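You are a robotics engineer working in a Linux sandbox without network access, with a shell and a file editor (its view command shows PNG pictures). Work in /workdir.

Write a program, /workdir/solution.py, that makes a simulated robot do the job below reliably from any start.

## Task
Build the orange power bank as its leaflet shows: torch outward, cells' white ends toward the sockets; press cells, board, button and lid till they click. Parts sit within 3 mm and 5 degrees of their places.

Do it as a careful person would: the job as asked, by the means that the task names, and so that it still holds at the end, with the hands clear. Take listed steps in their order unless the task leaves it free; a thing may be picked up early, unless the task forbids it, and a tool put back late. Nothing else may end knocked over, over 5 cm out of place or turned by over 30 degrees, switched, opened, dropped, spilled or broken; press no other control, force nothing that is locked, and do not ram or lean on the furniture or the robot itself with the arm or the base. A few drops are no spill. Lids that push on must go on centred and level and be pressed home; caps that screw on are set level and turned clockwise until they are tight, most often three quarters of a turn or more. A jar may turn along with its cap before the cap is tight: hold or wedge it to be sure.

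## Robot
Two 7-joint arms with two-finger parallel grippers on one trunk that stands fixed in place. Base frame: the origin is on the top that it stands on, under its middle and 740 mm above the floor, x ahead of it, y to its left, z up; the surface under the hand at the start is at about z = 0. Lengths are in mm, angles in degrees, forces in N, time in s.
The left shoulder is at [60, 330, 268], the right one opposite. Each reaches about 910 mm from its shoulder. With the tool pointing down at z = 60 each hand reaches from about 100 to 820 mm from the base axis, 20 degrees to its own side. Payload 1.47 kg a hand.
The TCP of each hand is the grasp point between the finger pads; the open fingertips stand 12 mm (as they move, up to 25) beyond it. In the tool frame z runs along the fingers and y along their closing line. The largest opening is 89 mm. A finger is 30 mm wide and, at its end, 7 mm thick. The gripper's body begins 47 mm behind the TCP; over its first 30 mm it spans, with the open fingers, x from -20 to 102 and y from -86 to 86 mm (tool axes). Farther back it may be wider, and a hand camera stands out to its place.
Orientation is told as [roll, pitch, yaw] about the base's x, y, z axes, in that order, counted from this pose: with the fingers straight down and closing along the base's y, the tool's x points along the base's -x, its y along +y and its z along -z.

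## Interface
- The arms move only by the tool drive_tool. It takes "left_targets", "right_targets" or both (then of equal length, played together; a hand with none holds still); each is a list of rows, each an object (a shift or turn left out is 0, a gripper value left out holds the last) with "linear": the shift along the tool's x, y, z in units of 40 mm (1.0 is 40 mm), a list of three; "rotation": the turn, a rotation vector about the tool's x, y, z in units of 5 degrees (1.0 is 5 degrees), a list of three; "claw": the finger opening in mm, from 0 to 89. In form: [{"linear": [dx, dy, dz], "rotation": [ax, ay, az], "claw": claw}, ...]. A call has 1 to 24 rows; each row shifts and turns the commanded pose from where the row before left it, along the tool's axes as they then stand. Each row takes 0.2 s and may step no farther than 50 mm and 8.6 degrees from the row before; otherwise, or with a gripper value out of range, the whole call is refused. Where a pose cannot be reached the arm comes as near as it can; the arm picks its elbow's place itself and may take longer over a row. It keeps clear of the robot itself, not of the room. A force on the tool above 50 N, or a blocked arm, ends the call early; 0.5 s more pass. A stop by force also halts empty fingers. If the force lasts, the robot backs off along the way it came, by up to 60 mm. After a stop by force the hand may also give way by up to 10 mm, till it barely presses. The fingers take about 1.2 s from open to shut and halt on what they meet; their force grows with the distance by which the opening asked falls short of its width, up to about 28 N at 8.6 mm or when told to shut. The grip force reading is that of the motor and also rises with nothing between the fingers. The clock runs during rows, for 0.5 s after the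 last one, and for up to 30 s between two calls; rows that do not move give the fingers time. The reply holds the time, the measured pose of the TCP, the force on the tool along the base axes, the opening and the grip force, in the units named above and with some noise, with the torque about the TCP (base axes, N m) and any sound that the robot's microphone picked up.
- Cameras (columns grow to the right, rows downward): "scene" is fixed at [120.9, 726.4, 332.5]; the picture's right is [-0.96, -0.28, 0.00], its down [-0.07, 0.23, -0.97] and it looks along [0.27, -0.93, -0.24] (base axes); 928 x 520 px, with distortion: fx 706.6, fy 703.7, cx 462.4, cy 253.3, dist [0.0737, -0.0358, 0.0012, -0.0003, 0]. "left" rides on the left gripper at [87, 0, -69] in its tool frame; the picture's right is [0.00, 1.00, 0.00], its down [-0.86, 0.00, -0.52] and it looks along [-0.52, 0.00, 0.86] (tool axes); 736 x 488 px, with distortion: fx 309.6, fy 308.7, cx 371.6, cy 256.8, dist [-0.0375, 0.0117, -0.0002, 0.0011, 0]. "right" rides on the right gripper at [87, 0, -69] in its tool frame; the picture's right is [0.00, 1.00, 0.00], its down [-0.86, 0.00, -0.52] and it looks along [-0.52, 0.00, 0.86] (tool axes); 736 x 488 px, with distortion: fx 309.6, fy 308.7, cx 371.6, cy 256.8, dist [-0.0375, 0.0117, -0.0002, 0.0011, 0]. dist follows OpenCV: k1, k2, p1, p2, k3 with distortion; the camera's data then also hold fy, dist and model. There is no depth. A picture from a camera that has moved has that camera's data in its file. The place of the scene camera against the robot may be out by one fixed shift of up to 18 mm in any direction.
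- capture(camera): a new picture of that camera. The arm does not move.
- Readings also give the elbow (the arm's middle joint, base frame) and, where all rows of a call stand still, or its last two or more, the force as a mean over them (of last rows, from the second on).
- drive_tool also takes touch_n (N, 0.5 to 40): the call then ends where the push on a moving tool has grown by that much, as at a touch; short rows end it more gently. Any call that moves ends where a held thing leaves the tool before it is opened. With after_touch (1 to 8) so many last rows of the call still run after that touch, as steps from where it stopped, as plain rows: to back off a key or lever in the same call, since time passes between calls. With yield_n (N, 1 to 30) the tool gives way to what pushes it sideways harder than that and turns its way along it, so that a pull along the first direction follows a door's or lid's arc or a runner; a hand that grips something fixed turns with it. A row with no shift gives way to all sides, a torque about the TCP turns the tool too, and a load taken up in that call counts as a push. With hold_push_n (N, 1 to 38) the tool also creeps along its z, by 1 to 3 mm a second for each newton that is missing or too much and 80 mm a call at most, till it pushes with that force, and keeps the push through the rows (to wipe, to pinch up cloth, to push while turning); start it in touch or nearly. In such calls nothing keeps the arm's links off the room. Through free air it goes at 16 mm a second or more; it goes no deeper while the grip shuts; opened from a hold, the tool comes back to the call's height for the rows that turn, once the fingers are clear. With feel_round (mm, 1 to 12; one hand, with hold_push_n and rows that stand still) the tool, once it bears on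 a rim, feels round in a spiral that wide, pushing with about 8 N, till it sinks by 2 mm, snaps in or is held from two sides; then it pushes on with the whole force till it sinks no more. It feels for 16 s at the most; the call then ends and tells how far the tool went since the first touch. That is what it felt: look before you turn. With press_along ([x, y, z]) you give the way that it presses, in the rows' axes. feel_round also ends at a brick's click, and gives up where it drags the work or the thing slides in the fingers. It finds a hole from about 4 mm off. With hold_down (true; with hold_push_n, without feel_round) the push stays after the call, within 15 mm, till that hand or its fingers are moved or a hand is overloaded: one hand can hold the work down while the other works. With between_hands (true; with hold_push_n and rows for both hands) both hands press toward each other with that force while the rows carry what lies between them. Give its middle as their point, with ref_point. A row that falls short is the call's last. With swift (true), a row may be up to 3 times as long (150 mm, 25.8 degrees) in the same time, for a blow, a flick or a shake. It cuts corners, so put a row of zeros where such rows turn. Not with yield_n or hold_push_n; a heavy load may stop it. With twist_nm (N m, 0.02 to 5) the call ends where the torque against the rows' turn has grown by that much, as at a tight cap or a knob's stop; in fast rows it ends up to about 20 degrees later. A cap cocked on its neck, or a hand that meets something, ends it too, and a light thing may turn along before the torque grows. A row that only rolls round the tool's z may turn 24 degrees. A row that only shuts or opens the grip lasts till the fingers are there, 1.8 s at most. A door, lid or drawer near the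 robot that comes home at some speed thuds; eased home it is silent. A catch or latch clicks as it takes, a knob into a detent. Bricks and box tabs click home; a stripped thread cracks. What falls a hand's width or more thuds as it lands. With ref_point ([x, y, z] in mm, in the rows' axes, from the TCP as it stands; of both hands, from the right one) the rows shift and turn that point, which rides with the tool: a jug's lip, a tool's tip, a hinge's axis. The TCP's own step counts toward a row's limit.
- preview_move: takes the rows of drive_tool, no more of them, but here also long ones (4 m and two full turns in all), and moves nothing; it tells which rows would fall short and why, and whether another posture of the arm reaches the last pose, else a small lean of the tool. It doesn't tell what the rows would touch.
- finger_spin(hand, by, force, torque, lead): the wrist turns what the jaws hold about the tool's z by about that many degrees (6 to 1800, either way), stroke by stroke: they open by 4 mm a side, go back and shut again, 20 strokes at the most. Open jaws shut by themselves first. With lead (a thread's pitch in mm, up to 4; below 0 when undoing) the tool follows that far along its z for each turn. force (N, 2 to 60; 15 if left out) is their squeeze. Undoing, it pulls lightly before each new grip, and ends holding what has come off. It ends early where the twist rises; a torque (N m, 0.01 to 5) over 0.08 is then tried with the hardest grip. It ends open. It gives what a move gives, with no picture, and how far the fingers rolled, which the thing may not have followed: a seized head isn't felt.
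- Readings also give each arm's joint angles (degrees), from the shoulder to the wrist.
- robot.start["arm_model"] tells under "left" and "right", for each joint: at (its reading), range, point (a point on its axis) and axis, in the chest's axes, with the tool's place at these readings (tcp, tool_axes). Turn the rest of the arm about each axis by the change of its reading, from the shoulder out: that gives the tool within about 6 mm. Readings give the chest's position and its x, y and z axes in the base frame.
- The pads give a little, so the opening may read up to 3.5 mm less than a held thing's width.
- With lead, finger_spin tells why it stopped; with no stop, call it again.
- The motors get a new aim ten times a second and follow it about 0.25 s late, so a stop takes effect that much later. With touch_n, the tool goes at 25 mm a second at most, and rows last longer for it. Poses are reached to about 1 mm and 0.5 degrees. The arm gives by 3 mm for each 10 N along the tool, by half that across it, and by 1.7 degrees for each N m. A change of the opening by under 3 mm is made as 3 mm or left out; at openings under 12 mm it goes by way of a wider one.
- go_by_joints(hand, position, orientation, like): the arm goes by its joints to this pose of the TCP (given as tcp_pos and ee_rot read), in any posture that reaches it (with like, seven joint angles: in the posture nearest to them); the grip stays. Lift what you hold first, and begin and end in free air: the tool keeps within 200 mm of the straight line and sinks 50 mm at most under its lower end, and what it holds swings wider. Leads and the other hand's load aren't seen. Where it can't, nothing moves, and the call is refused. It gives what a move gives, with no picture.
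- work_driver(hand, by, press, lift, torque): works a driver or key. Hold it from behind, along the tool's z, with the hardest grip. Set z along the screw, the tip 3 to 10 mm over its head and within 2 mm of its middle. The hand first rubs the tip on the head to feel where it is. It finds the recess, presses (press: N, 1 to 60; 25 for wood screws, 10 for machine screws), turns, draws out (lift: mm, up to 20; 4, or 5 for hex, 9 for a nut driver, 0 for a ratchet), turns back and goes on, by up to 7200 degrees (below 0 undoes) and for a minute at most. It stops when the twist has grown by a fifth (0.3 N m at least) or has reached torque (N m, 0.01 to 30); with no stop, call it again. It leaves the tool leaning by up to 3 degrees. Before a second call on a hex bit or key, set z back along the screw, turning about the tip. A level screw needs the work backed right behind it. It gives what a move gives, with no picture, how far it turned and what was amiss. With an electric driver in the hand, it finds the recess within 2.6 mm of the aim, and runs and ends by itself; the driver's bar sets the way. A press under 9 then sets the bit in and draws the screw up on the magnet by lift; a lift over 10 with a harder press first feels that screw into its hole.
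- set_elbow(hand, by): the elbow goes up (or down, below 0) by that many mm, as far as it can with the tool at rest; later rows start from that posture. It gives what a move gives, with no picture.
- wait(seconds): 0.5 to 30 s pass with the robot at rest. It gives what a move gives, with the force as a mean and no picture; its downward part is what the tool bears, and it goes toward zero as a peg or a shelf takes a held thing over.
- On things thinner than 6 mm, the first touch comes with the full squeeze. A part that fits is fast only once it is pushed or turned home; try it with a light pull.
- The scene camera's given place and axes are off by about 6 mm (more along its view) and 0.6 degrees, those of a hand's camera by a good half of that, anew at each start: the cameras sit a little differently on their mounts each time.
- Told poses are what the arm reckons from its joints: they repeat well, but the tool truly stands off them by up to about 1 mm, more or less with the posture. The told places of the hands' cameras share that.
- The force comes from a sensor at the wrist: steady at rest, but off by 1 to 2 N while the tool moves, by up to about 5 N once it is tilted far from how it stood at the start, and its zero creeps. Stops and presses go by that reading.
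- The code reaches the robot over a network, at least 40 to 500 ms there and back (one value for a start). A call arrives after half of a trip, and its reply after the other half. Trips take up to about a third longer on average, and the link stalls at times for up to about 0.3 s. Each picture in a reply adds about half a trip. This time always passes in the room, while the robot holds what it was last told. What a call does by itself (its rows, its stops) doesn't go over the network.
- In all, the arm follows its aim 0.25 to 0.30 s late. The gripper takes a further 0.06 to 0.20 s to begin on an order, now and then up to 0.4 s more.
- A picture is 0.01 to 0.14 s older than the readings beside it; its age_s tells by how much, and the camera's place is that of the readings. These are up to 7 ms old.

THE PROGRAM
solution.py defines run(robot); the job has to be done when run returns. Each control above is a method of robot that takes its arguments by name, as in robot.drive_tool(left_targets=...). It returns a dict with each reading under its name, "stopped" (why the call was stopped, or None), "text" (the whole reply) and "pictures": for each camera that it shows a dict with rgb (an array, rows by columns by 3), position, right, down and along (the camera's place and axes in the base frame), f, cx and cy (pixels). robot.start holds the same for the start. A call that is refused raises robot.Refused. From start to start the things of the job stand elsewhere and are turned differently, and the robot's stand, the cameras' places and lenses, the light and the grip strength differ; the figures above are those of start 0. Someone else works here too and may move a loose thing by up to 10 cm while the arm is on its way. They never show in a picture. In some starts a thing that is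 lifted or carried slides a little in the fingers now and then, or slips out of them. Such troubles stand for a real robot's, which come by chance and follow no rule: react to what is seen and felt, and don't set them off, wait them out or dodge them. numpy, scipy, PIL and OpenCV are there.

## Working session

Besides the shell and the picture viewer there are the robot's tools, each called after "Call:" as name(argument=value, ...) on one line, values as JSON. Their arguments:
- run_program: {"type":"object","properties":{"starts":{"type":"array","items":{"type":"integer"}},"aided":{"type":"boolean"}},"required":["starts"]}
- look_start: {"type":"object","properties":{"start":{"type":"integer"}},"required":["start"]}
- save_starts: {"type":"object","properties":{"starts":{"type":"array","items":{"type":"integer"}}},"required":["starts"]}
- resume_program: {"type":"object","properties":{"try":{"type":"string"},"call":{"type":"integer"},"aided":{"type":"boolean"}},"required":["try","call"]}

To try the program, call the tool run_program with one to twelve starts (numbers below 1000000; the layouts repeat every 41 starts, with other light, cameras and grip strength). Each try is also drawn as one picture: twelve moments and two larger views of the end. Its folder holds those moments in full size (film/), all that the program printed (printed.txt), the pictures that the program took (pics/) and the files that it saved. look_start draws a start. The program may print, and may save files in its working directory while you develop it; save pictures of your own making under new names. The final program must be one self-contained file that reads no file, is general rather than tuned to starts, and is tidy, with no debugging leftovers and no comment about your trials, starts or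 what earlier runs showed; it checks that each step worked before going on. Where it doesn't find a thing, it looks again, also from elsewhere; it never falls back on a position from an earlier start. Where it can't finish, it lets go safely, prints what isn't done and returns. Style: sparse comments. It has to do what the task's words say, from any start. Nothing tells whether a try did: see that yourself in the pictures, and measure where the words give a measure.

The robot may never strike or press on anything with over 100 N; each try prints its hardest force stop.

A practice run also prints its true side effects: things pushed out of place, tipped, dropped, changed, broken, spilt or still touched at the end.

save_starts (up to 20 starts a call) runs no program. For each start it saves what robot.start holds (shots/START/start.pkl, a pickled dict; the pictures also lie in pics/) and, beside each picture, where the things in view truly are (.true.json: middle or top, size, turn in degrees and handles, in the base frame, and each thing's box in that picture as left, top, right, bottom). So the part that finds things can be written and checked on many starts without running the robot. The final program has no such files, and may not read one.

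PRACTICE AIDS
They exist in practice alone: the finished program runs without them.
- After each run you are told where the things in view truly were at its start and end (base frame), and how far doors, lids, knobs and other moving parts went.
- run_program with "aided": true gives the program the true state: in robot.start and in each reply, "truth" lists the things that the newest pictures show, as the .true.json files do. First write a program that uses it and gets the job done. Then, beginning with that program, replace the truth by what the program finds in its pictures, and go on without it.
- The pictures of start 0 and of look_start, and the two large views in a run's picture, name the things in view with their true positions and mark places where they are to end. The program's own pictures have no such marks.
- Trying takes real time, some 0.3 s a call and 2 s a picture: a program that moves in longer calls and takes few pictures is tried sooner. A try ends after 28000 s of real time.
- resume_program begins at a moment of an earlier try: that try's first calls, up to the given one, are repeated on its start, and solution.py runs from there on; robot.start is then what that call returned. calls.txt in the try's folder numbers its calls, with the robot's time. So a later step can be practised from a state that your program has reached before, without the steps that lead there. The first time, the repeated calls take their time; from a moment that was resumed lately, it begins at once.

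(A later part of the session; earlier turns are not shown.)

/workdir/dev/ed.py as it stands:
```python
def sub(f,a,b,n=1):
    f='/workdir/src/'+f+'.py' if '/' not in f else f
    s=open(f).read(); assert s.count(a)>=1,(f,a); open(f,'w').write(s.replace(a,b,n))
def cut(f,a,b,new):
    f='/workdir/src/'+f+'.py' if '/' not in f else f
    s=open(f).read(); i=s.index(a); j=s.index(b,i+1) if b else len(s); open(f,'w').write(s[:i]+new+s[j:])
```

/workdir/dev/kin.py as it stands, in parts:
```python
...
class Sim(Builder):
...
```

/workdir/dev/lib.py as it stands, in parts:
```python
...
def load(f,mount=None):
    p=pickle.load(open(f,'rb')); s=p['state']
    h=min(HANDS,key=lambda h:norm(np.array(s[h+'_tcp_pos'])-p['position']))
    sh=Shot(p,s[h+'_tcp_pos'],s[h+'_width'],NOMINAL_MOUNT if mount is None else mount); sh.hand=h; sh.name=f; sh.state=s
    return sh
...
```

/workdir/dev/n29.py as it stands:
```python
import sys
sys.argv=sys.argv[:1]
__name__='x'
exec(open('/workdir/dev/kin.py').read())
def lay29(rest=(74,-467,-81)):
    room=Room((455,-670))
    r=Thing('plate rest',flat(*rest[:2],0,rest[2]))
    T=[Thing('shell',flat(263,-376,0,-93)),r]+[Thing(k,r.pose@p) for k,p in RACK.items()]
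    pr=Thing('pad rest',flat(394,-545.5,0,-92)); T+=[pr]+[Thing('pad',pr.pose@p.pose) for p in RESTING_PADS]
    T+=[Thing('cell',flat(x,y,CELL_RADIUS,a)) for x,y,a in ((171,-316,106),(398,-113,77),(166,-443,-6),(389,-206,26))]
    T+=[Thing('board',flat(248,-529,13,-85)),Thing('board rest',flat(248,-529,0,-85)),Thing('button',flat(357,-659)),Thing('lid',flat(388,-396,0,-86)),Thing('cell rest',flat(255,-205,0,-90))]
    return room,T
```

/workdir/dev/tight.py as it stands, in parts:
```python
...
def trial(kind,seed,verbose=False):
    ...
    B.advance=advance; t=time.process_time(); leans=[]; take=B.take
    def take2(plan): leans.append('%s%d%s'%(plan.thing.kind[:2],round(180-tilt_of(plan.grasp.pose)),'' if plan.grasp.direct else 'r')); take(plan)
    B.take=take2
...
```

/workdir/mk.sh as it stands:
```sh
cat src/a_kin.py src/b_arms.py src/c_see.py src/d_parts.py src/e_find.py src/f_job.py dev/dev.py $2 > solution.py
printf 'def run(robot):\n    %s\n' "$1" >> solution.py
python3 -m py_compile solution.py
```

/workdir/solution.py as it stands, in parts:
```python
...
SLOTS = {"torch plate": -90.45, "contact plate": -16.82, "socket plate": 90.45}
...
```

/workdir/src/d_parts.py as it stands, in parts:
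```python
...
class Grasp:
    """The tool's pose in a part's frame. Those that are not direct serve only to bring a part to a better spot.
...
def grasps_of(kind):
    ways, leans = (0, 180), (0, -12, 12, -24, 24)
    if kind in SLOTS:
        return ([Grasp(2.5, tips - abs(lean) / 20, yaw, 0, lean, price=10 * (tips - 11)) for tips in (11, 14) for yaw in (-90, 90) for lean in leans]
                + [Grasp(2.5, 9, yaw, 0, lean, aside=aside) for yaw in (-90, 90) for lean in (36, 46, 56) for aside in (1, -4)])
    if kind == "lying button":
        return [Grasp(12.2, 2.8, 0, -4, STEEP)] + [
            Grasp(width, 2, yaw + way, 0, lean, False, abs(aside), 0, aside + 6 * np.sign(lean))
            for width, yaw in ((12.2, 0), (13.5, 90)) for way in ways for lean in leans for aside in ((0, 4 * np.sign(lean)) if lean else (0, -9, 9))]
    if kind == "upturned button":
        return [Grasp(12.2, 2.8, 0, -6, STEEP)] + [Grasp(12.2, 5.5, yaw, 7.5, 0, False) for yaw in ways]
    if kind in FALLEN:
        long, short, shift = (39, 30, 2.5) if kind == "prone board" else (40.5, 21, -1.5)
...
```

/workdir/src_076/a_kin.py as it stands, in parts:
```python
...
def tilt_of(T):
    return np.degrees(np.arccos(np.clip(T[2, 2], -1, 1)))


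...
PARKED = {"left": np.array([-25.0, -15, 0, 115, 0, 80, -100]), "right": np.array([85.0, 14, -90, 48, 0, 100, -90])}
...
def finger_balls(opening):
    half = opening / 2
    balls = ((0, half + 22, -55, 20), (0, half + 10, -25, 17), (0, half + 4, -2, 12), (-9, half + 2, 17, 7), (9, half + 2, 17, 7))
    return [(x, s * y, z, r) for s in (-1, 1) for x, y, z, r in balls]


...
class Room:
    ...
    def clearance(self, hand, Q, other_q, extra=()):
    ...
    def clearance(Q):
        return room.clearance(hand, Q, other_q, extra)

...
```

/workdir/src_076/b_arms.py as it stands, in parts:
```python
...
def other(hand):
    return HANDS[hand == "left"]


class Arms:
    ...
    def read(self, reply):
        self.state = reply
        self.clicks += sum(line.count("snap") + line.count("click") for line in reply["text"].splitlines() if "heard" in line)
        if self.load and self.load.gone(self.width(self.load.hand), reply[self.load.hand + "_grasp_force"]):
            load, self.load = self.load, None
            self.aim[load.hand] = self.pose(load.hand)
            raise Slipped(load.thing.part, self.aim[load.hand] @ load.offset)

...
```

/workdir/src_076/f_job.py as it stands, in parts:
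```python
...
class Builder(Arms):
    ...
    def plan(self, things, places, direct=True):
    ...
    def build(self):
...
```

Call:
run_program(starts=[29,235,236,238], aided=true)

```text
start 29: the program ran to its end; ended at 670 s after 244 calls; force stops 0; side effects: none; picture: runs/079_start29/film.png
truly, at the start (base frame, mm): orange bank shell middle [263.0, -376.0, 6.0], turned -93.0 degrees; white torch plate middle [67.0, -430.0, 15.0], turned -81.0 degrees; blue contact plate middle [74.0, -467.0, 15.0], turned -81.0 degrees; black socket plate middle [80.0, -505.0, 15.0], turned -81.0 degrees; grey foam pad middle [363.0, -544.0, 15.0], turned -92.0 degrees; grey foam pad middle [425.0, -547.0, 15.0], turned -92.0 degrees; green battery cell middle [171.0, -316.0, 9.0], turned 106.0 degrees; green battery cell middle [398.0, -113.0, 9.0], turned 77.0 degrees; green battery cell middle [166.0, -443.0, 9.0], turned -6.0 degrees; green battery cell middle [389.0, -206.0, 9.0], turned 26.0 degrees; red power board middle [248.0, -529.0, 17.0], turned -85.0 degrees; yellow push button middle [357.0, -659.0, 7.0], turned -92.0 degrees; orange bank lid middle [388.0, -396.0, 7.0], turned -86.0 degrees; grey plate rest middle [74.0, -467.0, 5.0], turned -81.0 degrees; white cell rest middle [255.0, -205.0, 3.0], turned -90.0 degrees; power board rest middle [248.0, -529.0, 7.0], turned -85.0 degrees
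truly, at the end (base frame, mm): orange bank shell middle [263.0, -376.0, 6.0], turned -93.0 degrees; white torch plate middle [67.0, -430.0, 15.0], turned -81.0 degrees; blue contact plate middle [74.0, -467.0, 15.0], turned -81.0 degrees; black socket plate middle [80.0, -505.0, 15.0], turned -81.0 degrees; grey foam pad middle [363.0, -544.0, 15.0], turned -92.0 degrees; grey foam pad middle [425.0, -547.0, 15.0], turned -92.0 degrees; green battery cell middle [171.0, -316.0, 9.0], turned 106.0 degrees; green battery cell middle [166.0, -443.0, 9.0], turned -6.0 degrees; green battery cell middle [389.0, -206.0, 9.0], turned 26.0 degrees; red power board middle [248.0, -529.0, 17.0], turned -85.0 degrees; yellow push button middle [357.0, -659.0, 7.0], turned -92.0 degrees; orange bank lid middle [388.0, -396.0, 7.0], turned -86.0 degrees; red scrap tray middle [330.0, 355.0, 10.0], turned -90.0 degrees; leaflet middle [569.0, 200.0, 133.0], turned -90.0 degrees; port board rest middle [215.0, 335.0, 7.0], turned -90.0 degrees; purple back cover middle [275.0, 200.0, 35.0], turned -90.0 degrees
TROUBLE the right hand cannot come down there

start 235: the program ran to its end; ended at 342 s after 203 calls; force stops 0; side effects: none; picture: runs/079_start235/film.png
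truly, at the start (base frame, mm): orange bank shell middle [221.0, -97.0, 6.0], turned -178.0 degrees; white torch plate middle [262.0, -261.0, 15.0], turned -96.0 degrees; blue contact plate middle [258.0, -298.0, 15.0], turned -96.0 degrees; black socket plate middle [254.0, -336.0, 15.0], turned -96.0 degrees; grey foam pad middle [339.0, -382.0, 15.0], turned -89.0 degrees; grey foam pad middle [401.0, -381.0, 15.0], turned -89.0 degrees; green battery cell middle [324.0, -163.0, 9.0], turned 154.0 degrees; green battery cell middle [158.0, -17.0, 9.0], turned 80.0 degrees; green battery cell middle [431.0, -193.0, 9.0], turned 28.0 degrees; green battery cell middle [174.0, 78.0, 9.0], turned -173.0 degrees; red power board middle [221.0, -174.0, 17.0], turned -95.0 degrees; yellow push button middle [204.0, -288.0, 7.0], turned -85.0 degrees; orange bank lid middle [427.0, -21.0, 7.0], turned 90.0 degrees; leaflet middle [615.0, -127.0, 133.0], turned -89.0 degrees; foam pad rest middle [370.0, -381.0, 7.0], turned -89.0 degrees; grey plate rest middle [258.0, -298.0, 5.0], turned -96.0 degrees
truly, at the end (base frame, mm): orange bank shell middle [221.0, -97.0, 6.0], turned -178.0 degrees; white torch plate middle [311.0, -94.0, 14.0], turned -178.0 degrees; blue contact plate middle [237.0, -96.0, 14.0], turned -178.0 degrees; black socket plate middle [130.0, -100.0, 14.0], turned -178.0 degrees; grey foam pad middle [339.0, -382.0, 15.0], turned -89.0 degrees; grey foam pad middle [401.0, -381.0, 15.0], turned -89.0 degrees; green battery cell middle [324.0, -163.0, 9.0], turned 154.0 degrees; green battery cell middle [158.0, -17.0, 9.0], turned 80.0 degrees; green battery cell middle [431.0, -193.0, 9.0], turned 28.0 degrees; green battery cell middle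 [174.0, 78.0, 9.0], turned -173.0 degrees; red power board middle [221.0, -174.0, 17.0], turned -95.0 degrees; yellow push button middle [204.0, -288.0, 7.0], turned -85.0 degrees; orange bank lid middle [427.0, -21.0, 7.0], turned 90.0 degrees; purple back cover middle [325.0, 450.0, 35.0], turned -90.0 degrees; leaflet middle [619.0, 450.0, 133.0], turned -90.0 degrees; clamped phone middle [329.0, 450.0, 19.0], turned -90.0 degrees
TROUBLE until

start 236: the program ran to its end; ended at 612 s after 329 calls; force stops 0; side effects: none; picture: runs/079_start236/film.png
truly, at the start (base frame, mm): orange bank shell middle [261.0, -124.0, 6.0], turned 8.0 degrees; white torch plate middle [168.0, -225.0, 15.0], turned -65.0 degrees; blue contact plate middle [184.0, -259.0, 15.0], turned -65.0 degrees; black socket plate middle [200.0, -293.0, 15.0], turned -65.0 degrees; grey foam pad middle [416.0, -322.0, 15.0], turned -96.0 degrees; grey foam pad middle [478.0, -328.0, 15.0], turned -96.0 degrees; green battery cell middle [171.0, 11.0, 9.0], turned -97.0 degrees; green battery cell middle [474.0, -72.0, 9.0], turned -86.0 degrees; green battery cell middle [349.0, 140.0, 9.0], turned 26.0 degrees; green battery cell middle [187.0, 109.0, 9.0], turned -169.0 degrees; red power board middle [324.0, -254.0, 17.0], turned -67.0 degrees; orange bank lid middle [414.0, -131.0, 7.0], turned -86.0 degrees; foam pad rest middle [447.0, -325.0, 7.0], turned -96.0 degrees; power board rest middle [324.0, -253.0, 7.0], turned -67.0 degrees; leaflet middle [621.0, -139.0, 133.0], turned -92.0 degrees; white cell rest middle [305.0, 45.0, 3.0], turned -90.0 degrees
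truly, at the end (base frame, mm): orange bank shell middle [260.0, -127.0, 6.0], turned 8.0 degrees; white torch plate middle [170.0, -140.0, 14.0], turned 8.0 degrees; blue contact plate middle [243.0, -129.0, 14.0], turned 8.0 degrees; black socket plate middle [349.0, -115.0, 14.0], turned 7.0 degrees; grey foam pad middle [416.0, -322.0, 15.0], turned -96.0 degrees; grey foam pad middle [478.0, -328.0, 15.0], turned -96.0 degrees; green battery cell middle [171.0, 11.0, 9.0], turned -97.0 degrees; green battery cell middle [474.0, -72.0, 9.0], turned -86.0 degrees; green battery cell middle [349.0, 140.0, 9.0], turned 26.0 degrees; green battery cell middle [187.0, 109.0, 9.0], turned -169.0 degrees; red power board middle [324.0, -254.0, 17.0], turned -67.0 degrees; yellow push button middle [208.0, -413.0, 7.0], turned 122.0 degrees; orange bank lid middle [414.0, -131.0, 7.0], turned -86.0 degrees; purple back cover middle [325.0, 450.0, 35.0], turned -90.0 degrees; leaflet middle [619.0, 450.0, 133.0], turned -90.0 degrees; clamped phone middle [329.0, 450.0, 19.0], turned -90.0 degrees
TROUBLE until

start 238: the program ran to its end; ended at 370 s after 178 calls; force stops 0; side effects: none; picture: runs/079_start238/film.png
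truly, at the start (base frame, mm): orange bank shell middle [290.0, -123.0, 6.0], turned 3.0 degrees; white torch plate middle [243.0, -253.0, 15.0], turned -83.0 degrees; blue contact plate middle [248.0, -290.0, 15.0], turned -83.0 degrees; black socket plate middle [253.0, -328.0, 15.0], turned -83.0 degrees; grey foam pad middle [362.0, -376.0, 15.0], turned -111.0 degrees; grey foam pad middle [420.0, -398.0, 15.0], turned -111.0 degrees; green battery cell middle [171.0, 29.0, 13.0], turned 36.0 degrees; green battery cell middle [314.0, -15.0, 9.0], turned 173.0 degrees; green battery cell middle [146.0, 137.0, 9.0], turned -30.0 degrees; green battery cell middle [270.0, 132.0, 9.0], turned -14.0 degrees; red power board middle [330.0, -213.0, 17.0], turned -79.0 degrees; yellow push button middle [251.0, -429.0, 7.0], turned -139.0 degrees; orange bank lid middle [464.0, -152.0, 7.0], turned -82.0 degrees; foam pad rest middle [391.0, -387.0, 7.0], turned -111.0 degrees; leaflet middle [623.0, -227.0, 133.0], turned -91.0 degrees; power board rest middle [330.0, -212.0, 7.0], turned -79.0 degrees
truly, at the end (base frame, mm): orange bank shell middle [285.0, -123.0, 6.0], turned 3.0 degrees; white torch plate middle [195.0, -128.0, 14.0], turned 3.0 degrees; blue contact plate middle [268.0, -124.0, 14.0], turned 3.0 degrees; black socket plate middle [375.0, -118.0, 14.0], turned 3.0 degrees; grey foam pad middle [362.0, -376.0, 15.0], turned -111.0 degrees; grey foam pad middle [420.0, -398.0, 15.0], turned -111.0 degrees; green battery cell middle [171.0, 29.0, 13.0], turned 36.0 degrees; green battery cell middle [314.0, -15.0, 9.0], turned 173.0 degrees; green battery cell middle [146.0, 137.0, 9.0], turned -30.0 degrees; green battery cell middle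 [270.0, 132.0, 9.0], turned -14.0 degrees; red power board middle [330.0, -213.0, 17.0], turned -79.0 degrees; yellow push button middle [251.0, -429.0, 7.0], turned -139.0 degrees; orange bank lid middle [464.0, -152.0, 7.0], turned -82.0 degrees; purple back cover middle [325.0, 450.0, 35.0], turned -90.0 degrees; leaflet middle [619.0, 450.0, 133.0], turned -90.0 degrees; clamped phone middle [329.0, 450.0, 19.0], turned -90.0 degrees
TROUBLE until
```

```bash
cd /workdir; grep -E '^(>>|ODD)' runs/079_start29/log.txt | grep -v -E "TRUE|paint|lens|relay none" | cut -c1-420 | head -24; for s in 235 236 238; do echo == $s; grep -E '^(>>|ODD)' runs/079_start$s/log.txt | grep -v -E "would fall short|TRUE|paint|lens|relay none" | cut -c1-150; done
```

```text
>> #17 calibrated left 0.96 [-0.4   0.38  3.91  0.29  0.45  0.12]
>> #32 calibrated right 0.99 [-2.02 -0.93  4.08 -0.53  0.28  0.36]
>> #44 stock 5 1 {}
>> #44 plan torch plate none
>> #44 plan relay right cost -76 price -200 [  67.25 -430.33] lift 0.0
ODD #50 preview_move right ["right hand would fall short: row 1, 2, 3 (row 1: the arm would meet the robot's body; short by 13.0 mm and 0.0 degrees; no clear posture reaches the last pose from here; it does with the tool turned by [8.0, 1.0, 12.0] degrees about the base axes)"]
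>> #50 again the right hand cannot come down there
>> #50 plan torch plate none
>> #50 plan relay right cost 256 price 131 [  67.25 -430.33] lift 0.0
ODD #52 preview_move right ["right hand would fall short: row 1, 2, 3 (row 1: the arm would meet the robot's body; short by 7.0 mm and 0.0 degrees; no clear posture reaches the last pose from here; it does with the tool turned by [10.0, 2.0, 11.0] degrees about the base axes)"]
>> #52 again the right hand cannot come down there
>> #52 plan torch plate none
>> #52 again the torch plate cannot be brought to its place
>> #68 stock 4 1 {}
>> #68 plan torch plate none
>> #68 plan relay right cost -88 price -200 [  67.25 -430.23] lift 0.0
ODD #71 preview_move right ["right hand would fall short: row 1, 2, 3 (row 1: the arm would meet the robot's body; short by 13.0 mm and 0.0 degrees; no clear posture reaches the last pose from here; it does with the tool turned by [8.0, 1.0, 12.0] degrees about the base axes)"]
>> #71 again the right hand cannot come down there
>> #71 plan torch plate none
>> #71 plan relay right cost 258 price 131 [  67.25 -430.23] lift 0.0
ODD #73 preview_move right ["right hand would fall short: row 1, 2, 3 (row 1: the arm would meet the robot's body; short by 7.0 mm and 0.0 degrees; no clear posture reaches the last pose from here; it does with the tool turned by [10.0, 2.0, 11.0] degrees about the base axes)"]
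>> #73 again the right hand cannot come down there
>> #73 plan torch plate none
>> #73 again the torch plate cannot be brought to its place
== 235
>> #16 calibrated left 0.95 [ 3.41 -0.24 -4.76  0.08 -0.44 -0.11]
>> #26 stock 3 1 {}
>> #26 plan torch plate right cost -77 price -200 [ 262.08 -260.52] lift 0.0
>> #37 calibrated right 0.97 [ 4.53 -1.06  0.33 -0.2  -0.14  0.31]
>> #53 sight torch plate [ 0.74 -0.09  0.35 -0.   -0.38 -0.12] 0.92 | true-fit [ 0.1  0.3 -0.4] 0 tilt 0
>> #56 shut torch plate [-0.05 -0.29  0.02 -0.18  0.   -0.08] (2.3, 24.9, array([ 0. ,  0.3, -0.4])) 
>> #65 load torch plate [ 0.   -0.38  0.09  0.77  0.    0.  ] 0.96 | true-fit [-0.1 -0.2 -0. ] 0 tilt 0
>> #65 shell  [ 2.16 -0.17  0.42 -0.   -0.01  0.04] 0.94 | true-fit [ 0.8 -0.6 -0.3] -0 tilt 0
>> #68 shell  [-0.   -0.02  0.12  0.   -0.01  0.01] 0.94 | true-fit [ 0.8 -0.6 -0.5] -0 tilt 0
>> #70 down torch plate [ 1.8   0.32 -1.34 -0.13  0.2  -0.05] -1.5 
>> #72 shell  [-0.94  0.15 -0.02  0.    0.   -0.07] 0.93 | true-fit [-0.1 -0.5 -0.4] -0 tilt 0
>> #72 slot torch plate 0.5 -0.3
>> #79 shell  [ 0.28  0.1   0.01 -0.   -0.    0.  ] 0.93 | true-fit [ 0.2 -0.4 -0.4] -0 tilt 0
>> #79 check torch plate [ 0.01  0.33  0.02 -0.05  0.01  0.04] 0.99 | true-fit [ 0.8 -0.3  0.3] -0 tilt 0
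>> #79 ==== STEP 1 contact plate real 163s
>> #79 plan contact plate right cost -96 price -200 [ 255.46 -298.09] lift 0.0
>> #93 sight contact plate [ 0.6   2.37 -0.06  0.   -0.15 -1.45] 0.93 | true-fit [ 0.2  0.9 -0. ] 0 tilt 0
>> #96 shut contact plate [ 0.2   0.02 -0.29 -0.13  0.2   0.12] (2.3, 24.5, array([ 0. ,  0.6, -0.1])) 
>> #98 again no clear way for the right arm
>> #98 again the contact plate cannot be put in as it is held
>> #102 feel contact plate [ 3.96 -0.26 -4.31 -0.2   0.2   0.19] 0 
ODD #103 drive_tool right ['the right tool went since the first touch: [-0.3, 0.6, -5.9]', 'stopped in row 2 (right hand): it sank and bears again, or
>> #103 down contact plate [-0.26  0.21  0.25 -0.2   0.2   0.19] -4 
>> #120 stock 4 1 {}
>> #120 plan contact plate left cost 68 price 0 [ 257.88 -298.84] lift 0.0
>> #137 sight contact plate [-0.98  0.62 -0.77  0.    0.99 -0.22] 0.85 | true-fit [-0.6 -0.1  0.7] -0 tilt 0
>> #140 shut contact plate [ 0.19 -0.06 -0.21  0.3  -0.1  -0.23] (2.3, 24.0, array([0.2, 0.6, 0.2])) 
>> #147 load contact plate [ 0.   -0.92 -0.11  0.07  0.   -0.  ] 0.91 | true-fit [-0.3 -0.9  1. ] -0 tilt 0
>> #147 shell  [-0.2   0.01 -0.44  0.02  0.01 -0.31] 0.92 | true-fit [-0.5 -0.3  0.4] 0 tilt 0
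>> #150 shell  [ 0.48 -0.21  0.24  0.02 -0.01 -0.01] 0.93 | true-fit [-0.  -0.5  0.2] 0 tilt 0
>> #152 down contact plate [ 0.76 -0.32 -0.43 -0.    0.1   0.06] -1.5 
>> #154 shell  [-0.17 -0.05  0.07  0.04 -0.01  0.04] 0.9 | true-fit [-0.2 -0.6  0.1] 0 tilt 0
>> #154 slot contact plate 0.3 0.1
>> #161 shell  [ 0.09  0.24 -0.11  0.01 -0.01  0.03] 0.94 | true-fit [-0.1  0.7  0.3] 0 tilt 0
>> #161 check contact plate [ 0.38 -0.56  0.06  0.08  0.41 -0.21] 0.63 | true-fit [0.5 0.5 0.9] 0 tilt 0
>> #161 ==== STEP 2 socket plate real 365s
>> #161 plan socket plate left cost 53 price 0 [ 253.03 -336.26] lift 0.0
>> #174 sight socket plate [-0.29  0.61 -1.31  0.   -1.4  -0.03] 0.97 | true-fit [0.3 1.  1.3] -0 tilt 0
>> #177 shut socket plate [ 0.32 -0.08  0.3   0.1   0.    0.06] (2.3, 24.8, array([-0.1,  0.1,  0.6])) 
>> #184 load socket plate [-0.01 -0.79 -0.18  0.27 -0.    0.01] 0.84 | true-fit [ 0.6 -1.   1.5] -0 tilt 0
>> #184 shell  [-0.09  0.05 -0.11  0.01 -0.    0.03] 0.91 | true-fit [-0.2  0.7  0.4] 0 tilt 0
>> #187 shell  [-0.13 -0.07 -0.06  0.02  0.01 -0.07] 0.96 | true-fit [-0.3  0.6  0.4] 0 tilt 0
>> #191 down socket plate [ 1.09 -0.01 -0.17 -0.2  -0.1  -0.22] -1.5 
>> #193 shell  [ 0.07 -0.1   0.19  0.02  0.01  0.12] 0.92 | true-fit [-0.3 -0.5  0.2] -0 tilt 0
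>> #193 slot socket plate 0.6 -0.1
>> #200 shell  [-0.07  0.7  -0.15  0.01 -0.   -0.08] 0.94 | true-fit [-0.4  0.2  0.4] 0 tilt 0
>> #200 check socket plate [ 0.2   0.28  0.24 -0.01 -0.25  0.37] 0.82 | true-fit [-0.8  0.6  0.9] -0 tilt 0
== 236
>> #15 calibrated left 0.97 [ 2.78 -2.35  0.01  0.34  0.09 -0.37]
>> #26 stock 3 1 {'socket plate': 1}
>> #40 stock 7 1 {}
>> #40 plan torch plate left cost -137 price -200 [ 167.27 -224.65] lift 0.0
>> #55 sight torch plate [-0.04 -0.07 -0.22  0.   -0.42 -1.02] 0.93 | true-fit [ 0.8 -0.4  0.1] -0 tilt 0
>> #58 shut torch plate [-0.11  0.13  0.03  0.09 -0.1  -0.13] (2.4, 21.4, array([0. , 0.2, 0.2])) 
ODD #62 go_by_joints left ['stopped (left hand): the held thing left the tool; the commanded pose is now the measured one']
>> #62 again the torch plate slipped out of the fingers
>> #81 stock 5 1 {}
>> #81 plan relay left cost 49 price 0 [ 295.45 -210.24] lift 0.0
>> #94 sight lying torch plate [-0.56 -0.21 -1.09  1.53  1.7  -0.12] 0.95 | true-fit [ 0.   0.  -0.2] 134 tilt 90
>> #94 way lying torch plate 1.94 [np.float64(-0.47)]
>> #97 table lying torch plate [0.59 0.37 2.66 0.1  0.   0.08] [-0.2  0.5  0.6] 
>> #99 shut lying torch plate [0.69 0.37 2.46 0.1  0.   0.08] (21.1, 19.6, array([-0.3,  0.2,  1.1])) 
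ODD #102 go_by_joints left ['stopped (left hand): the held thing left the tool; the commanded pose is now the measured one']
>> #102 again the torch plate slipped out of the fingers
>> #120 stock 5 1 {}
>> #127 again the torch plate had to be laid over to show which way is up
>> #144 stock 5 1 {}
>> #144 plan relay left cost 37 price 0 [ 295.65 -184.87] lift 0.0
>> #157 sight prone torch plate [ 0.32 -0.27 -0.42  0.09  2.06 -0.07] 0.95 | true-fit [ 0.1  0.2 -0.4] -0 tilt 90
>> #157 way prone torch plate 1.94 [np.float64(-0.03)]
>> #160 table prone torch plate [ 0.14 -0.02  2.79  0.    0.    0.02] [-0.5  0.1  0.9] 
>> #162 shut prone torch plate [0.08 0.11 2.49 0.   0.   0.02] (21.1, 20.1, array([ 0.1, -0.5,  1.3])) 
>> #169 down prone torch plate [-0.01  0.51 -0.95 -0.    0.2   0.16] -4 
>> #172 plan relay up left cost 299 price 187 [225. -71.] lift 1.0
>> #187 sight prone torch plate [ 1.05 -0.28  0.06  0.   -0.   -0.14] 0.99 | true-fit [ 1.1  0.1 -0.1] 180 tilt 90
>> #187 way prone torch plate 1.98 [np.float64(-0.02)]
>> #190 table prone torch plate [-1.08  0.2   1.1  -0.08 -0.2   0.12] [0.2 0.3 0.9] 
>> #192 shut prone torch plate [-0.77  0.27  0.65 -0.08 -0.2   0.12] (40.3, 20.0, array([0. , 0. , 1.1])) 
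>> #200 down prone torch plate [-1.16  0.28 -0.19  0.12 -0.   -0.12] 1.0 
>> #203 plan torch plate left cost -135 price -200 [225.18 -72.23] lift 0.0
>> #218 sight torch plate [-0.87 -0.12 -0.35  0.   -0.28 -0.08] 0.92 | true-fit [0.1 0.4 0.3] -0 tilt 0
>> #221 shut torch plate [ 0.05  0.3  -0.15  0.19  0.1   0.15] (2.4, 21.6, array([-0.4,  0.3,  0.7])) 
>> #229 load torch plate [ 0.   -0.24  0.02  0.18  0.    0.  ] 1.0 | true-fit [ 0.6  0.5 -0.6] -0 tilt 0
>> #229 shell  [ 0.31 -0.21  0.18  0.    0.   -0.03] 0.94 | true-fit [-0.4  0.4 -0.9] -0 tilt 0
>> #232 shell  [ 0.05  0.37 -0.14  0.   -0.    0.03] 0.95 | true-fit [-0.4  0.1 -0.8] -0 tilt 0
>> #234 down torch plate [ 0.74 -0.17 -0.92  0.06  0.3   0.05] -1.5 
>> #236 shell  [-0.18 -0.43 -0.11  0.    0.   -0.11] 0.93 | true-fit [-0.3  0.5 -0.7] -0 tilt 0
>> #236 slot torch plate 0.4 0.0
>> #243 shell  [ 4.82 -0.03  0.23  0.   -0.   -0.23] 0.93 | true-fit [-0.1 -0.1 -0.9] 0 tilt 0
>> #243 check torch plate [-0.27  0.13  0.05 -0.02 -0.02  0.24] 1.0 | true-fit [-0.2  0.1 -0.2] -0 tilt 0
>> #243 ==== STEP 1 contact plate real 824s
>> #243 plan contact plate left cost -130 price -200 [ 181.58 -259.21] lift 0.0
>> #258 sight contact plate [ 0.05 -0.35 -0.79  0.   -0.1   0.02] 0.96 | true-fit [0.7 0.4 0.9] -0 tilt 0
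>> #261 shut contact plate [ 0.13  0.08 -0.27 -0.22 -0.1   0.08] (2.4, 21.6, array([-0.2,  0.3, -0.5])) 
>> #264 SLIDE contact plate [-2.54 -0.8   1.13  0.  ] w 2.4
>> #269 load contact plate [-0.    0.61 -0.46 -0.1  -0.   -0.  ] 0.71 | true-fit [ 0.6 -0.7 -2.6] 0 tilt 3
>> #269 shell  [-0.26  0.39 -0.56  0.    0.   -0.06] 0.97 | true-fit [ 0.2 -0.5 -0.4] 0 tilt 0
>> #272 shell  [-0.14 -0.14 -0.04  0.   -0.    0.04] 0.95 | true-fit [ 0.3 -0.3 -0.3] 0 tilt 0
>> #274 feel contact plate [ 8.36  0.45 -5.84 -0.03 -0.2  -0.12] 0 
ODD #275 drive_tool left ['the left tool went since the first touch: [0.3, -2.8, -1.4]']
>> #275 down contact plate [ 2.66  1.04  1.44 -0.91  0.8   0.93] -1.5 
>> #277 shell  [-1.2  -2.38 -0.38  0.    0.01 -0.06] 0.93 | true-fit [ 0.2 -0.8  0.1] 0 tilt 0
>> #277 slot contact plate -0.1 -0.8
>> #284 shell  [-0.07 -0.02  0.19 -0.   -0.01 -0.  ] 0.94 | true-fit [ 0.3  0.2 -0.1] 0 tilt 0
>> #284 check contact plate [-0.37  0.14  0.03  0.    0.01  0.13] 0.95 | true-fit [0.3 0.4 0.6] 0 tilt 0
>> #284 ==== STEP 2 socket plate real 918s
>> #284 plan socket plate left cost -133 price -200 [ 199.46 -293.17] lift 0.0
>> #299 sight socket plate [-0.28 -0.3  -0.56 -0.    0.94 -0.46] 1.0 | true-fit [0.9 0.1 0.6] 0 tilt 0
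>> #302 shut socket plate [ 0.14  0.    0.    0.13  0.2  -0.03] (2.4, 21.7, array([-0.1,  0.7,  0.1])) 
>> #311 load socket plate [-0.   -0.1  -0.36  0.26 -0.   -0.  ] 1.0 | true-fit [0.4 0.1 0.1] 1 tilt 0
>> #311 shell  [-0.13 -0.08  0.39  0.   -0.    0.03] 0.96 | true-fit [ 0.4  0.3 -0.5] 0 tilt 0
>> #314 shell  [ 0.08  0.07  0.26  0.   -0.01  0.03] 0.96 | true-fit [ 0.3  0.3 -0.8] 0 tilt 0
>> #316 down socket plate [ 0.41 -0.21  0.61  0.11 -0.   -0.01] -1.5 
>> #318 shell  [ 0.1  -0.41 -0.06  0.   -0.   -0.03] 0.96 | true-fit [ 0.2 -0.3 -0.7] 0 tilt 0
>> #318 slot socket plate 0.2 -0.2
>> #325 shell  [-5.49  0.01 -0.06  0.   -0.    0.04] 0.95 | true-fit [ 0.6  0.4 -0.7] 0 tilt 0
>> #325 check socket plate [-0.25  0.01 -0.05  0.01 -0.01 -0.27] 1.0 | true-fit [0.2 0.1 0.2] -1 tilt 0
== 238
>> #16 calibrated left 0.94 [ 0.12  6.42  2.16 -0.2   0.2   0.14]
>> #26 stock 3 1 {'torch plate': 1, 'contact plate': 1, 'socket plate': 1}
>> #40 stock 7 1 {}
>> #40 plan torch plate left cost -120 price -200 [ 242.83 -253.77] lift 0.0
>> #55 sight torch plate [-0.68  0.78  0.44 -0.   -0.3   0.03] 0.95 | true-fit [-0.5  0.  -0.7] -0 tilt 0
>> #58 shut torch plate [ 0.1   0.48 -0.14 -0.21  0.1   0.08] (2.3, 24.3, array([-0.3,  0.8, -0.4])) 
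>> #67 load torch plate [ 0.   -0.21 -0.54  0.76  0.    0.  ] 0.95 | true-fit [-0.1  0.3 -0.7] 0 tilt 0
>> #67 shell  [ 0.17 -0.13  0.73 -0.   -0.02 -0.08] 0.93 | true-fit [ 0.   0.9 -1.3] 0 tilt 0
>> #70 shell  [-0.18  0.12  0.25 -0.01 -0.01 -0.08] 0.92 | true-fit [ 0.2  0.8 -1.6] 0 tilt 0
>> #74 down torch plate [ 1.34  0.25 -1.7   0.07  0.1  -0.12] -1.5 
>> #76 shell  [-0.09  0.06  0.24 -0.01 -0.   -0.05] 0.92 | true-fit [ 0.3  0.7 -1.8] 0 tilt 0
>> #76 slot torch plate -0.2 0.5
>> #83 shell  [-0.05  0.13 -0.16 -0.    0.01  0.04] 0.92 | true-fit [ 0.4  0.6 -1.7] 0 tilt 0
>> #83 check torch plate [0.   0.25 0.07 0.01 0.01 0.21] 0.96 | true-fit [-0.3  0.9 -1. ] -0 tilt 0
>> #83 ==== STEP 1 contact plate real 262s
>> #83 plan contact plate right cost -126 price -200 [ 248.04 -291.23] lift 0.0
>> #96 calibrated right 0.95 [-2.19  2.09  3.92 -0.09  0.1   0.04]
>> #112 sight contact plate [-1.12 -0.13  0.08  0.   -0.04 -0.75] 0.87 | true-fit [ 0.3  0.1 -0.2] -1 tilt 0
>> #115 shut contact plate [-0.1  -0.14  0.43  0.17 -0.   -0.07] (2.3, 24.7, array([-0.2,  0.1,  0. ])) 
>> #123 load contact plate [ 0.01 -0.3  -0.31  0.36  0.01  0.  ] 0.83 | true-fit [0.2 0.8 0.1] 0 tilt 0
>> #123 shell  [-0.43  0.16 -0.67  0.    0.    0.13] 0.96 | true-fit [ 0.8  0.5 -1. ] -0 tilt 0
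>> #126 shell  [-0.27  0.07 -0.43 -0.    0.    0.01] 0.95 | true-fit [ 1.1  0.4 -0.6] -0 tilt 0
>> #128 down contact plate [ 0.43 -0.03 -1.16 -0.19 -0.1   0.08] -1.5 
>> #130 shell  [ 0.27  0.21 -0.1  -0.   -0.   -0.07] 0.95 | true-fit [ 0.8  0.2 -0.5] 0 tilt 0
>> #130 slot contact plate -0.4 0.4
>> #137 shell  [ 0.16 -0.25  0.18  0.   -0.    0.06] 0.92 | true-fit [ 0.6  0.4 -0.6] -0 tilt 0
>> #137 check contact plate [-0.44 -1.51 -0.04  0.14 -0.04 -0.1 ] 0.84 | true-fit [0.8 1.8 0.1] 0 tilt 0
>> #137 ==== STEP 2 socket plate real 358s
>> #137 plan socket plate right cost -148 price -200 [ 252.67 -328.88] lift 0.0
>> #151 sight socket plate [-0.76  0.01 -0.81  0.   -0.9  -1.35] 1.0 | true-fit [0.4 0.1 0.7] -0 tilt 0
>> #154 shut socket plate [ 0.29  0.33 -0.03  0.21 -0.   -0.02] (2.3, 24.7, array([0. , 0.2, 0.2])) 
>> #162 load socket plate [ 0.   -0.1  -0.11  0.12  0.    0.  ] 1.0 | true-fit [1.  0.6 1.1] 0 tilt 0
>> #162 shell  [-0.2   0.1  -0.02  0.   -0.01 -0.05] 0.97 | true-fit [ 0.9  0.3 -0.6] 0 tilt 0
>> #165 shell  [-0.26  0.   -0.07  0.   -0.01  0.04] 0.97 | true-fit [ 1.1  0.4 -0.5] -0 tilt 0
>> #167 down socket plate [-0.95 -0.48  0.28 -0.06 -0.1   0.08] -1.5 
>> #169 shell  [ 0.28  0.14  0.18 -0.   -0.01 -0.  ] 0.97 | true-fit [ 0.8  0.2 -0.7] -0 tilt 0
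>> #169 slot socket plate 0.1 0.4
>> #176 shell  [-4.63 -0.25  0.15  0.   -0.    0.09] 0.96 | true-fit [ 0.5  0.7 -0.9] -0 tilt 0
>> #176 check socket plate [ 0.01 -0.09  0.    0.   -0.04 -0.27] 1.0 | true-fit [ 0.1  0.9 -0.1] 0 tilt 0
```

```bash
cd /workdir && python3 - <<'E'
exec(open('/workdir/dev/ed.py').read())
sub('d_parts','''[Grasp(2.5, 9, yaw, 0, lean, aside=aside) for yaw in (-90, 90) for lean in (36, 46, 56) for aside in (1, -4)]''','''[Grasp(40.5, 11, yaw, 0, lean, price=110, aside=lean / 4) for yaw in ways for lean in (0, -20, 20, -32, 32)]''')
E
sed -i "s/'' if plan.grasp.direct else 'r'))/('' if plan.grasp.direct else 'r')+'e'*(plan.grasp.width==40.5)))/" dev/tight.py
cat > /tmp/t.py <<'E'
exec(open('/workdir/dev/n29.py').read())
room,T=lay29(); B=Sim(room,T); B.verbose=True
take=B.take
def take2(plan): print('   TAKE',plan.thing.kind,plan.grasp.width,round(180-tilt_of(plan.grasp.pose)),B.room.clearance(plan.hand,plan.pick.posture,PARKED[other(plan.hand)],finger_balls(plan.pick.opening))); take(plan)
B.take=take2
B.build(); print(B.events)
E
python3 /tmp/t.py | head -12
(timeout 500 python3 dev/tight.py "plate rest" "[18,21,20]+list(range(1000,1015))" > /tmp/p.txt &  timeout 500 python3 dev/tight.py "plate rest" "range(1015,1035)" > /tmp/q.txt; wait); cut -c1-220 /tmp/p.txt /tmp/q.txt
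```

```text
plan torch plate right 310 [  16.   -60.8  -76.1  163.9  132.6  -70.7 -108. ] [ 86.3 -60.9 -72.4 158.1 127.  -51.2 -28. ]
   TAKE torch plate 40.5 20 [21.6]
plan contact plate right 206 [ -0.9 -24.9 -43.3 167.  143.  -46.4 160. ] [ -8.3 -28.    1.2 168.1  -0.4  51.9  -4. ]
   TAKE contact plate 2.5 12 [7.3]
plan socket plate right 108 [  5.9 -48.5 -64.4 164.4 125.9 -56.6 -20. ] [-35.2 -32.    0.8 173.1   0.7  38.9 148. ]
   TAKE socket plate 2.5 0 [44.1]
plan cell left 70 [ 47.7  27.5   5.4 106.7  -3.5  45.9 -48. ] [ 73.9  52.1  -0.9  64.2   0.8  63.8 160. ]
   TAKE cell 18.5 0 [66.3]
plan cell left 104 [62.4 40.1 -3.5 85.8  2.8 54.2 84. ] [ 63.1  60.6   7.2  48.4   7.4  77.9 -28. ]
   TAKE cell 18.5 0 [62.3]
plan cell right 147 [  29.9  -36.2  -55.3  166.3  136.8  -45.2 -160. ] [ 79.1 -56.9 -72.4 161.1 117.5 -64.3 -28. ]
   TAKE cell 18.5 0 [44.2]
plate rest 18 ok | base room 455 -520 at [  68. -200.] -100 b77 m153 cpu 3 | to0 co12 so20e | 
plate rest 21 ok | base room 505 -670 at [  75. -462.] -79 b80 m415 cpu 4 | to20e co24 so0 | TOUR 0:torc L837 x68 z246, TOUR 1:cont L808 x65 z189, TOUR 2:sock L791 x81 z207
plate rest 20 ok | base room 455 -520 at [  75. -195.] -110 b80 m154 cpu 2 | to0 co12 so20e | 
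plate rest 1000 ok | base room 505 -620 at [ 105. -461.] -112 b84 m416 cpu 4 | to24 co24 so0 | 
plate rest 1001 ok | base room 455 -670 at [ 114. -446.] -69 b75 m406 cpu 3 | to20e co24 so0 | TOUR 0:torc L872 x102 z213, TOUR 1:cont L784 x123 z174
plate rest 1002 ok | base room 455 -520 at [ 104. -459.] -106 b80 m413 cpu 9 | to24 co24 so12 so12 so0 | 2:the right hand cannot come down th x2, TOUR 2:sock L863 x93 z215
plate rest 1003 ok | base room 505 -420 at [ 109. -203.] -67 b81 m177 cpu 1 | to0 co12 so12 | 
plate rest 1004 ok | base room 455 -420 at [ 105. -197.] -96 b85 m166 cpu 2 | to0 co12 so20e | 
plate rest 1005 ok | base room 505 -420 at [ 101. -195.] -95 b86 m162 cpu 2 | to0 co12 so20e | 
plate rest 1006 ok | base room 455 -520 at [  68. -463.] -101 b77 m411 cpu 4 | to20e co12 so0 | TOUR 1:cont L899 x73 z160, TOUR 2:sock L888 x60 z140
plate rest 1007 ok | base room 505 -420 at [  66. -193.] -86 b84 m147 cpu 2 | to0 co12 so20e | 
plate rest 1008 ok | base room 505 -420 at [ 114. -215.] -67 b75 m190 cpu 2 | to0 co12 so24 | 
plate rest 1009 ok | base room 455 -420 at [  76. -201.] -109 b75 m159 cpu 2 | to0 co12 so20e | 
plate rest 1010 ok | base room 455 -420 at [  63. -193.] -90 b84 m146 cpu 2 | to0 co12 so20e | 
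plate rest 1011 ok | base room 505 -520 at [  73. -472.] -107 b84 m419 cpu 2 | to24 co24 so12 | 
plate rest 1012 ok | base room 455 -520 at [ 123. -451.] -68 b84 m413 cpu 5 | to20e co24 so12 | TOUR 1:cont L933 x132 z171
plate rest 1013 ok | base room 505 -670 at [ 116. -457.] -88 b81 m415 cpu 4 | to24 co12 so12 | TOUR 0:torc L814 x125 z191
plate rest 1014 ok | base room 455 -620 at [  73. -461.] -103 b75 m409 cpu 5 | to24 co24 so0 | TOUR 0:torc L950 x91 z193, TOUR 2:sock L883 x64 z201
plate rest 1015 ok | base room 455 -520 at [  91. -197.] -70 b79 m163 cpu 5 | to0 co0 so12 | TOUR 0:torc L824 x78 z241
plate rest 1016 ok | base room 455 -520 at [ 103. -456.] -90 b76 m411 cpu 3 | to24 co24 so24 | 
plate rest 1017 ok | base room 455 -720 at [ 104. -461.] -100 b80 m414 cpu 4 | to12 co12 so0 | 
plate rest 1018 ok | base room 455 -620 at [  57. -458.] -90 b76 m407 cpu 4 | to20e co20e so0 | TOUR 0:torc L969 x57 z248, TOUR 2:sock L973 x56 z205
plate rest 1019 ok | base room 505 -520 at [  82. -202.] -104 b77 m162 cpu 4 | to0 co24 so20e | 
plate rest 1020 ok | base room 455 -620 at [  73. -460.] -76 b78 m413 cpu 5 | to20e co20e so0 | TOUR 0:torc L1072 x65 z242, TOUR 2:sock L896 x82 z200
plate rest 1021 ok | base room 505 -520 at [  80. -466.] -97 b81 m416 cpu 5 | to20e co0 so12 | TOUR 2:sock L766 x70 z132
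plate rest 1022 ok | base room 455 -420 at [  89. -192.] -72 b83 m157 cpu 3 | to0 co12 so24 | 
plate rest 1023 ok | base room 505 -520 at [ 105. -456.] -82 b79 m414 cpu 4 | to20e co24 so24 | TOUR 0:torc L761 x100 z230
plate rest 1024 ok | base room 455 -520 at [  90. -465.] -96 b81 m416 cpu 4 | to24 co12 so24 | TOUR 0:torc L791 x104 z129, TOUR 1:cont L759 x94 z118
plate rest 1025 ok | base room 455 -720 at [ 119. -458.] -73 b87 m421 cpu 2 | to20e co24 so0 | 
plate rest 1026 ok | base room 455 -420 at [ 124. -205.] -72 b87 m183 cpu 1 | to0 co12 so12 | 
plate rest 1027 ok | base room 455 -420 at [  87. -189.] -82 b86 m151 cpu 2 | to0 co12 so24 | 
plate rest 1028 ok | base room 455 -720 at [  68. -472.] -102 b85 m419 cpu 4 | to24 co12 so12 | TOUR 2:sock L770 x54 z250
plate rest 1029 ok | base room 455 -720 at [  87. -468.] -72 b87 m421 cpu 3 | to20e co12 so12 | TOUR 1:cont L756 x81 z219
plate rest 1030 ok | base room 505 -520 at [ 123. -212.] -68 b83 m191 cpu 1 | to0 co12 so12 | 
plate rest 1031 ok | base room 455 -670 at [  91. -458.] -72 b79 m413 cpu 4 | to20e co24 so0 | TOUR 0:torc L833 x80 z264, TOUR 1:cont L806 x81 z182
plate rest 1032 ok | base room 505 -720 at [ 111. -455.] -82 b79 m414 cpu 3 | to20e co24 so0 | TOUR 0:torc L809 x107 z239
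plate rest 1033 ok | base room 455 -720 at [  72. -468.] -78 b85 m420 cpu 3 | to20e co0 so0 | TOUR 0:torc L777 x65 z158
plate rest 1034 ok | base room 455 -720 at [ 103. -464.] -83 b86 m421 cpu 3 | to20e co24 so0 | TOUR 1:cont L871 x113 z245Traceback (most recent call last):
  File "/tmp/t.py", line 6, in <module>
    B.build(); print(B.events)
    ~~~~~~~^^
  File "<string>", line 822, in build
  File "<string>", line 809, in advance
  File "<string>", line 597, in fetch
  File "<string>", line 57, in note
BrokenPipeError: [Errno 32] Broken pipe
Exception ignored on flushing sys.stdout:
BrokenPipeError: [Errno 32] Broken pipe
```

```bash
cd /workdir && cat > dev/steep.py <<'E'
_g=grasps_of
SHIFT=[0]
def grasps_of(kind):
    G=_g(kind)
    if kind in SLOTS and SHIFT[0] is not None:
        want=(32,20,0)[(list(SLOTS).index(kind)+SHIFT[0])%3]
        for g in G:
            if g.width>10 and abs(180-tilt_of(g.pose)-want)<1: g.price=-200
    return G
E
python3 - <<'E'
import pickle
print(pickle.load(open('/workdir/shots/29/start.pkl','rb'))['left_tcp_pos'])
E
X=$(python3 -c "import pickle;print(pickle.load(open('/workdir/shots/29/start.pkl','rb'))['left_tcp_pos'][0])")
sh mk.sh "x=robot.start['left_tcp_pos'][0]; SHIFT[0]=None if abs(x-$X)<0.5 else int(abs(x*10))%3; attempt(Dev(robot),until=3)" dev/steep.py; tail -2 solution.py
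```

```text
[388.2, -52.7, 288.9]
def run(robot):
    x=robot.start['left_tcp_pos'][0]; SHIFT[0]=None if abs(x-388.2)<0.5 else int(abs(x*10))%3; attempt(Dev(robot),until=3)
```

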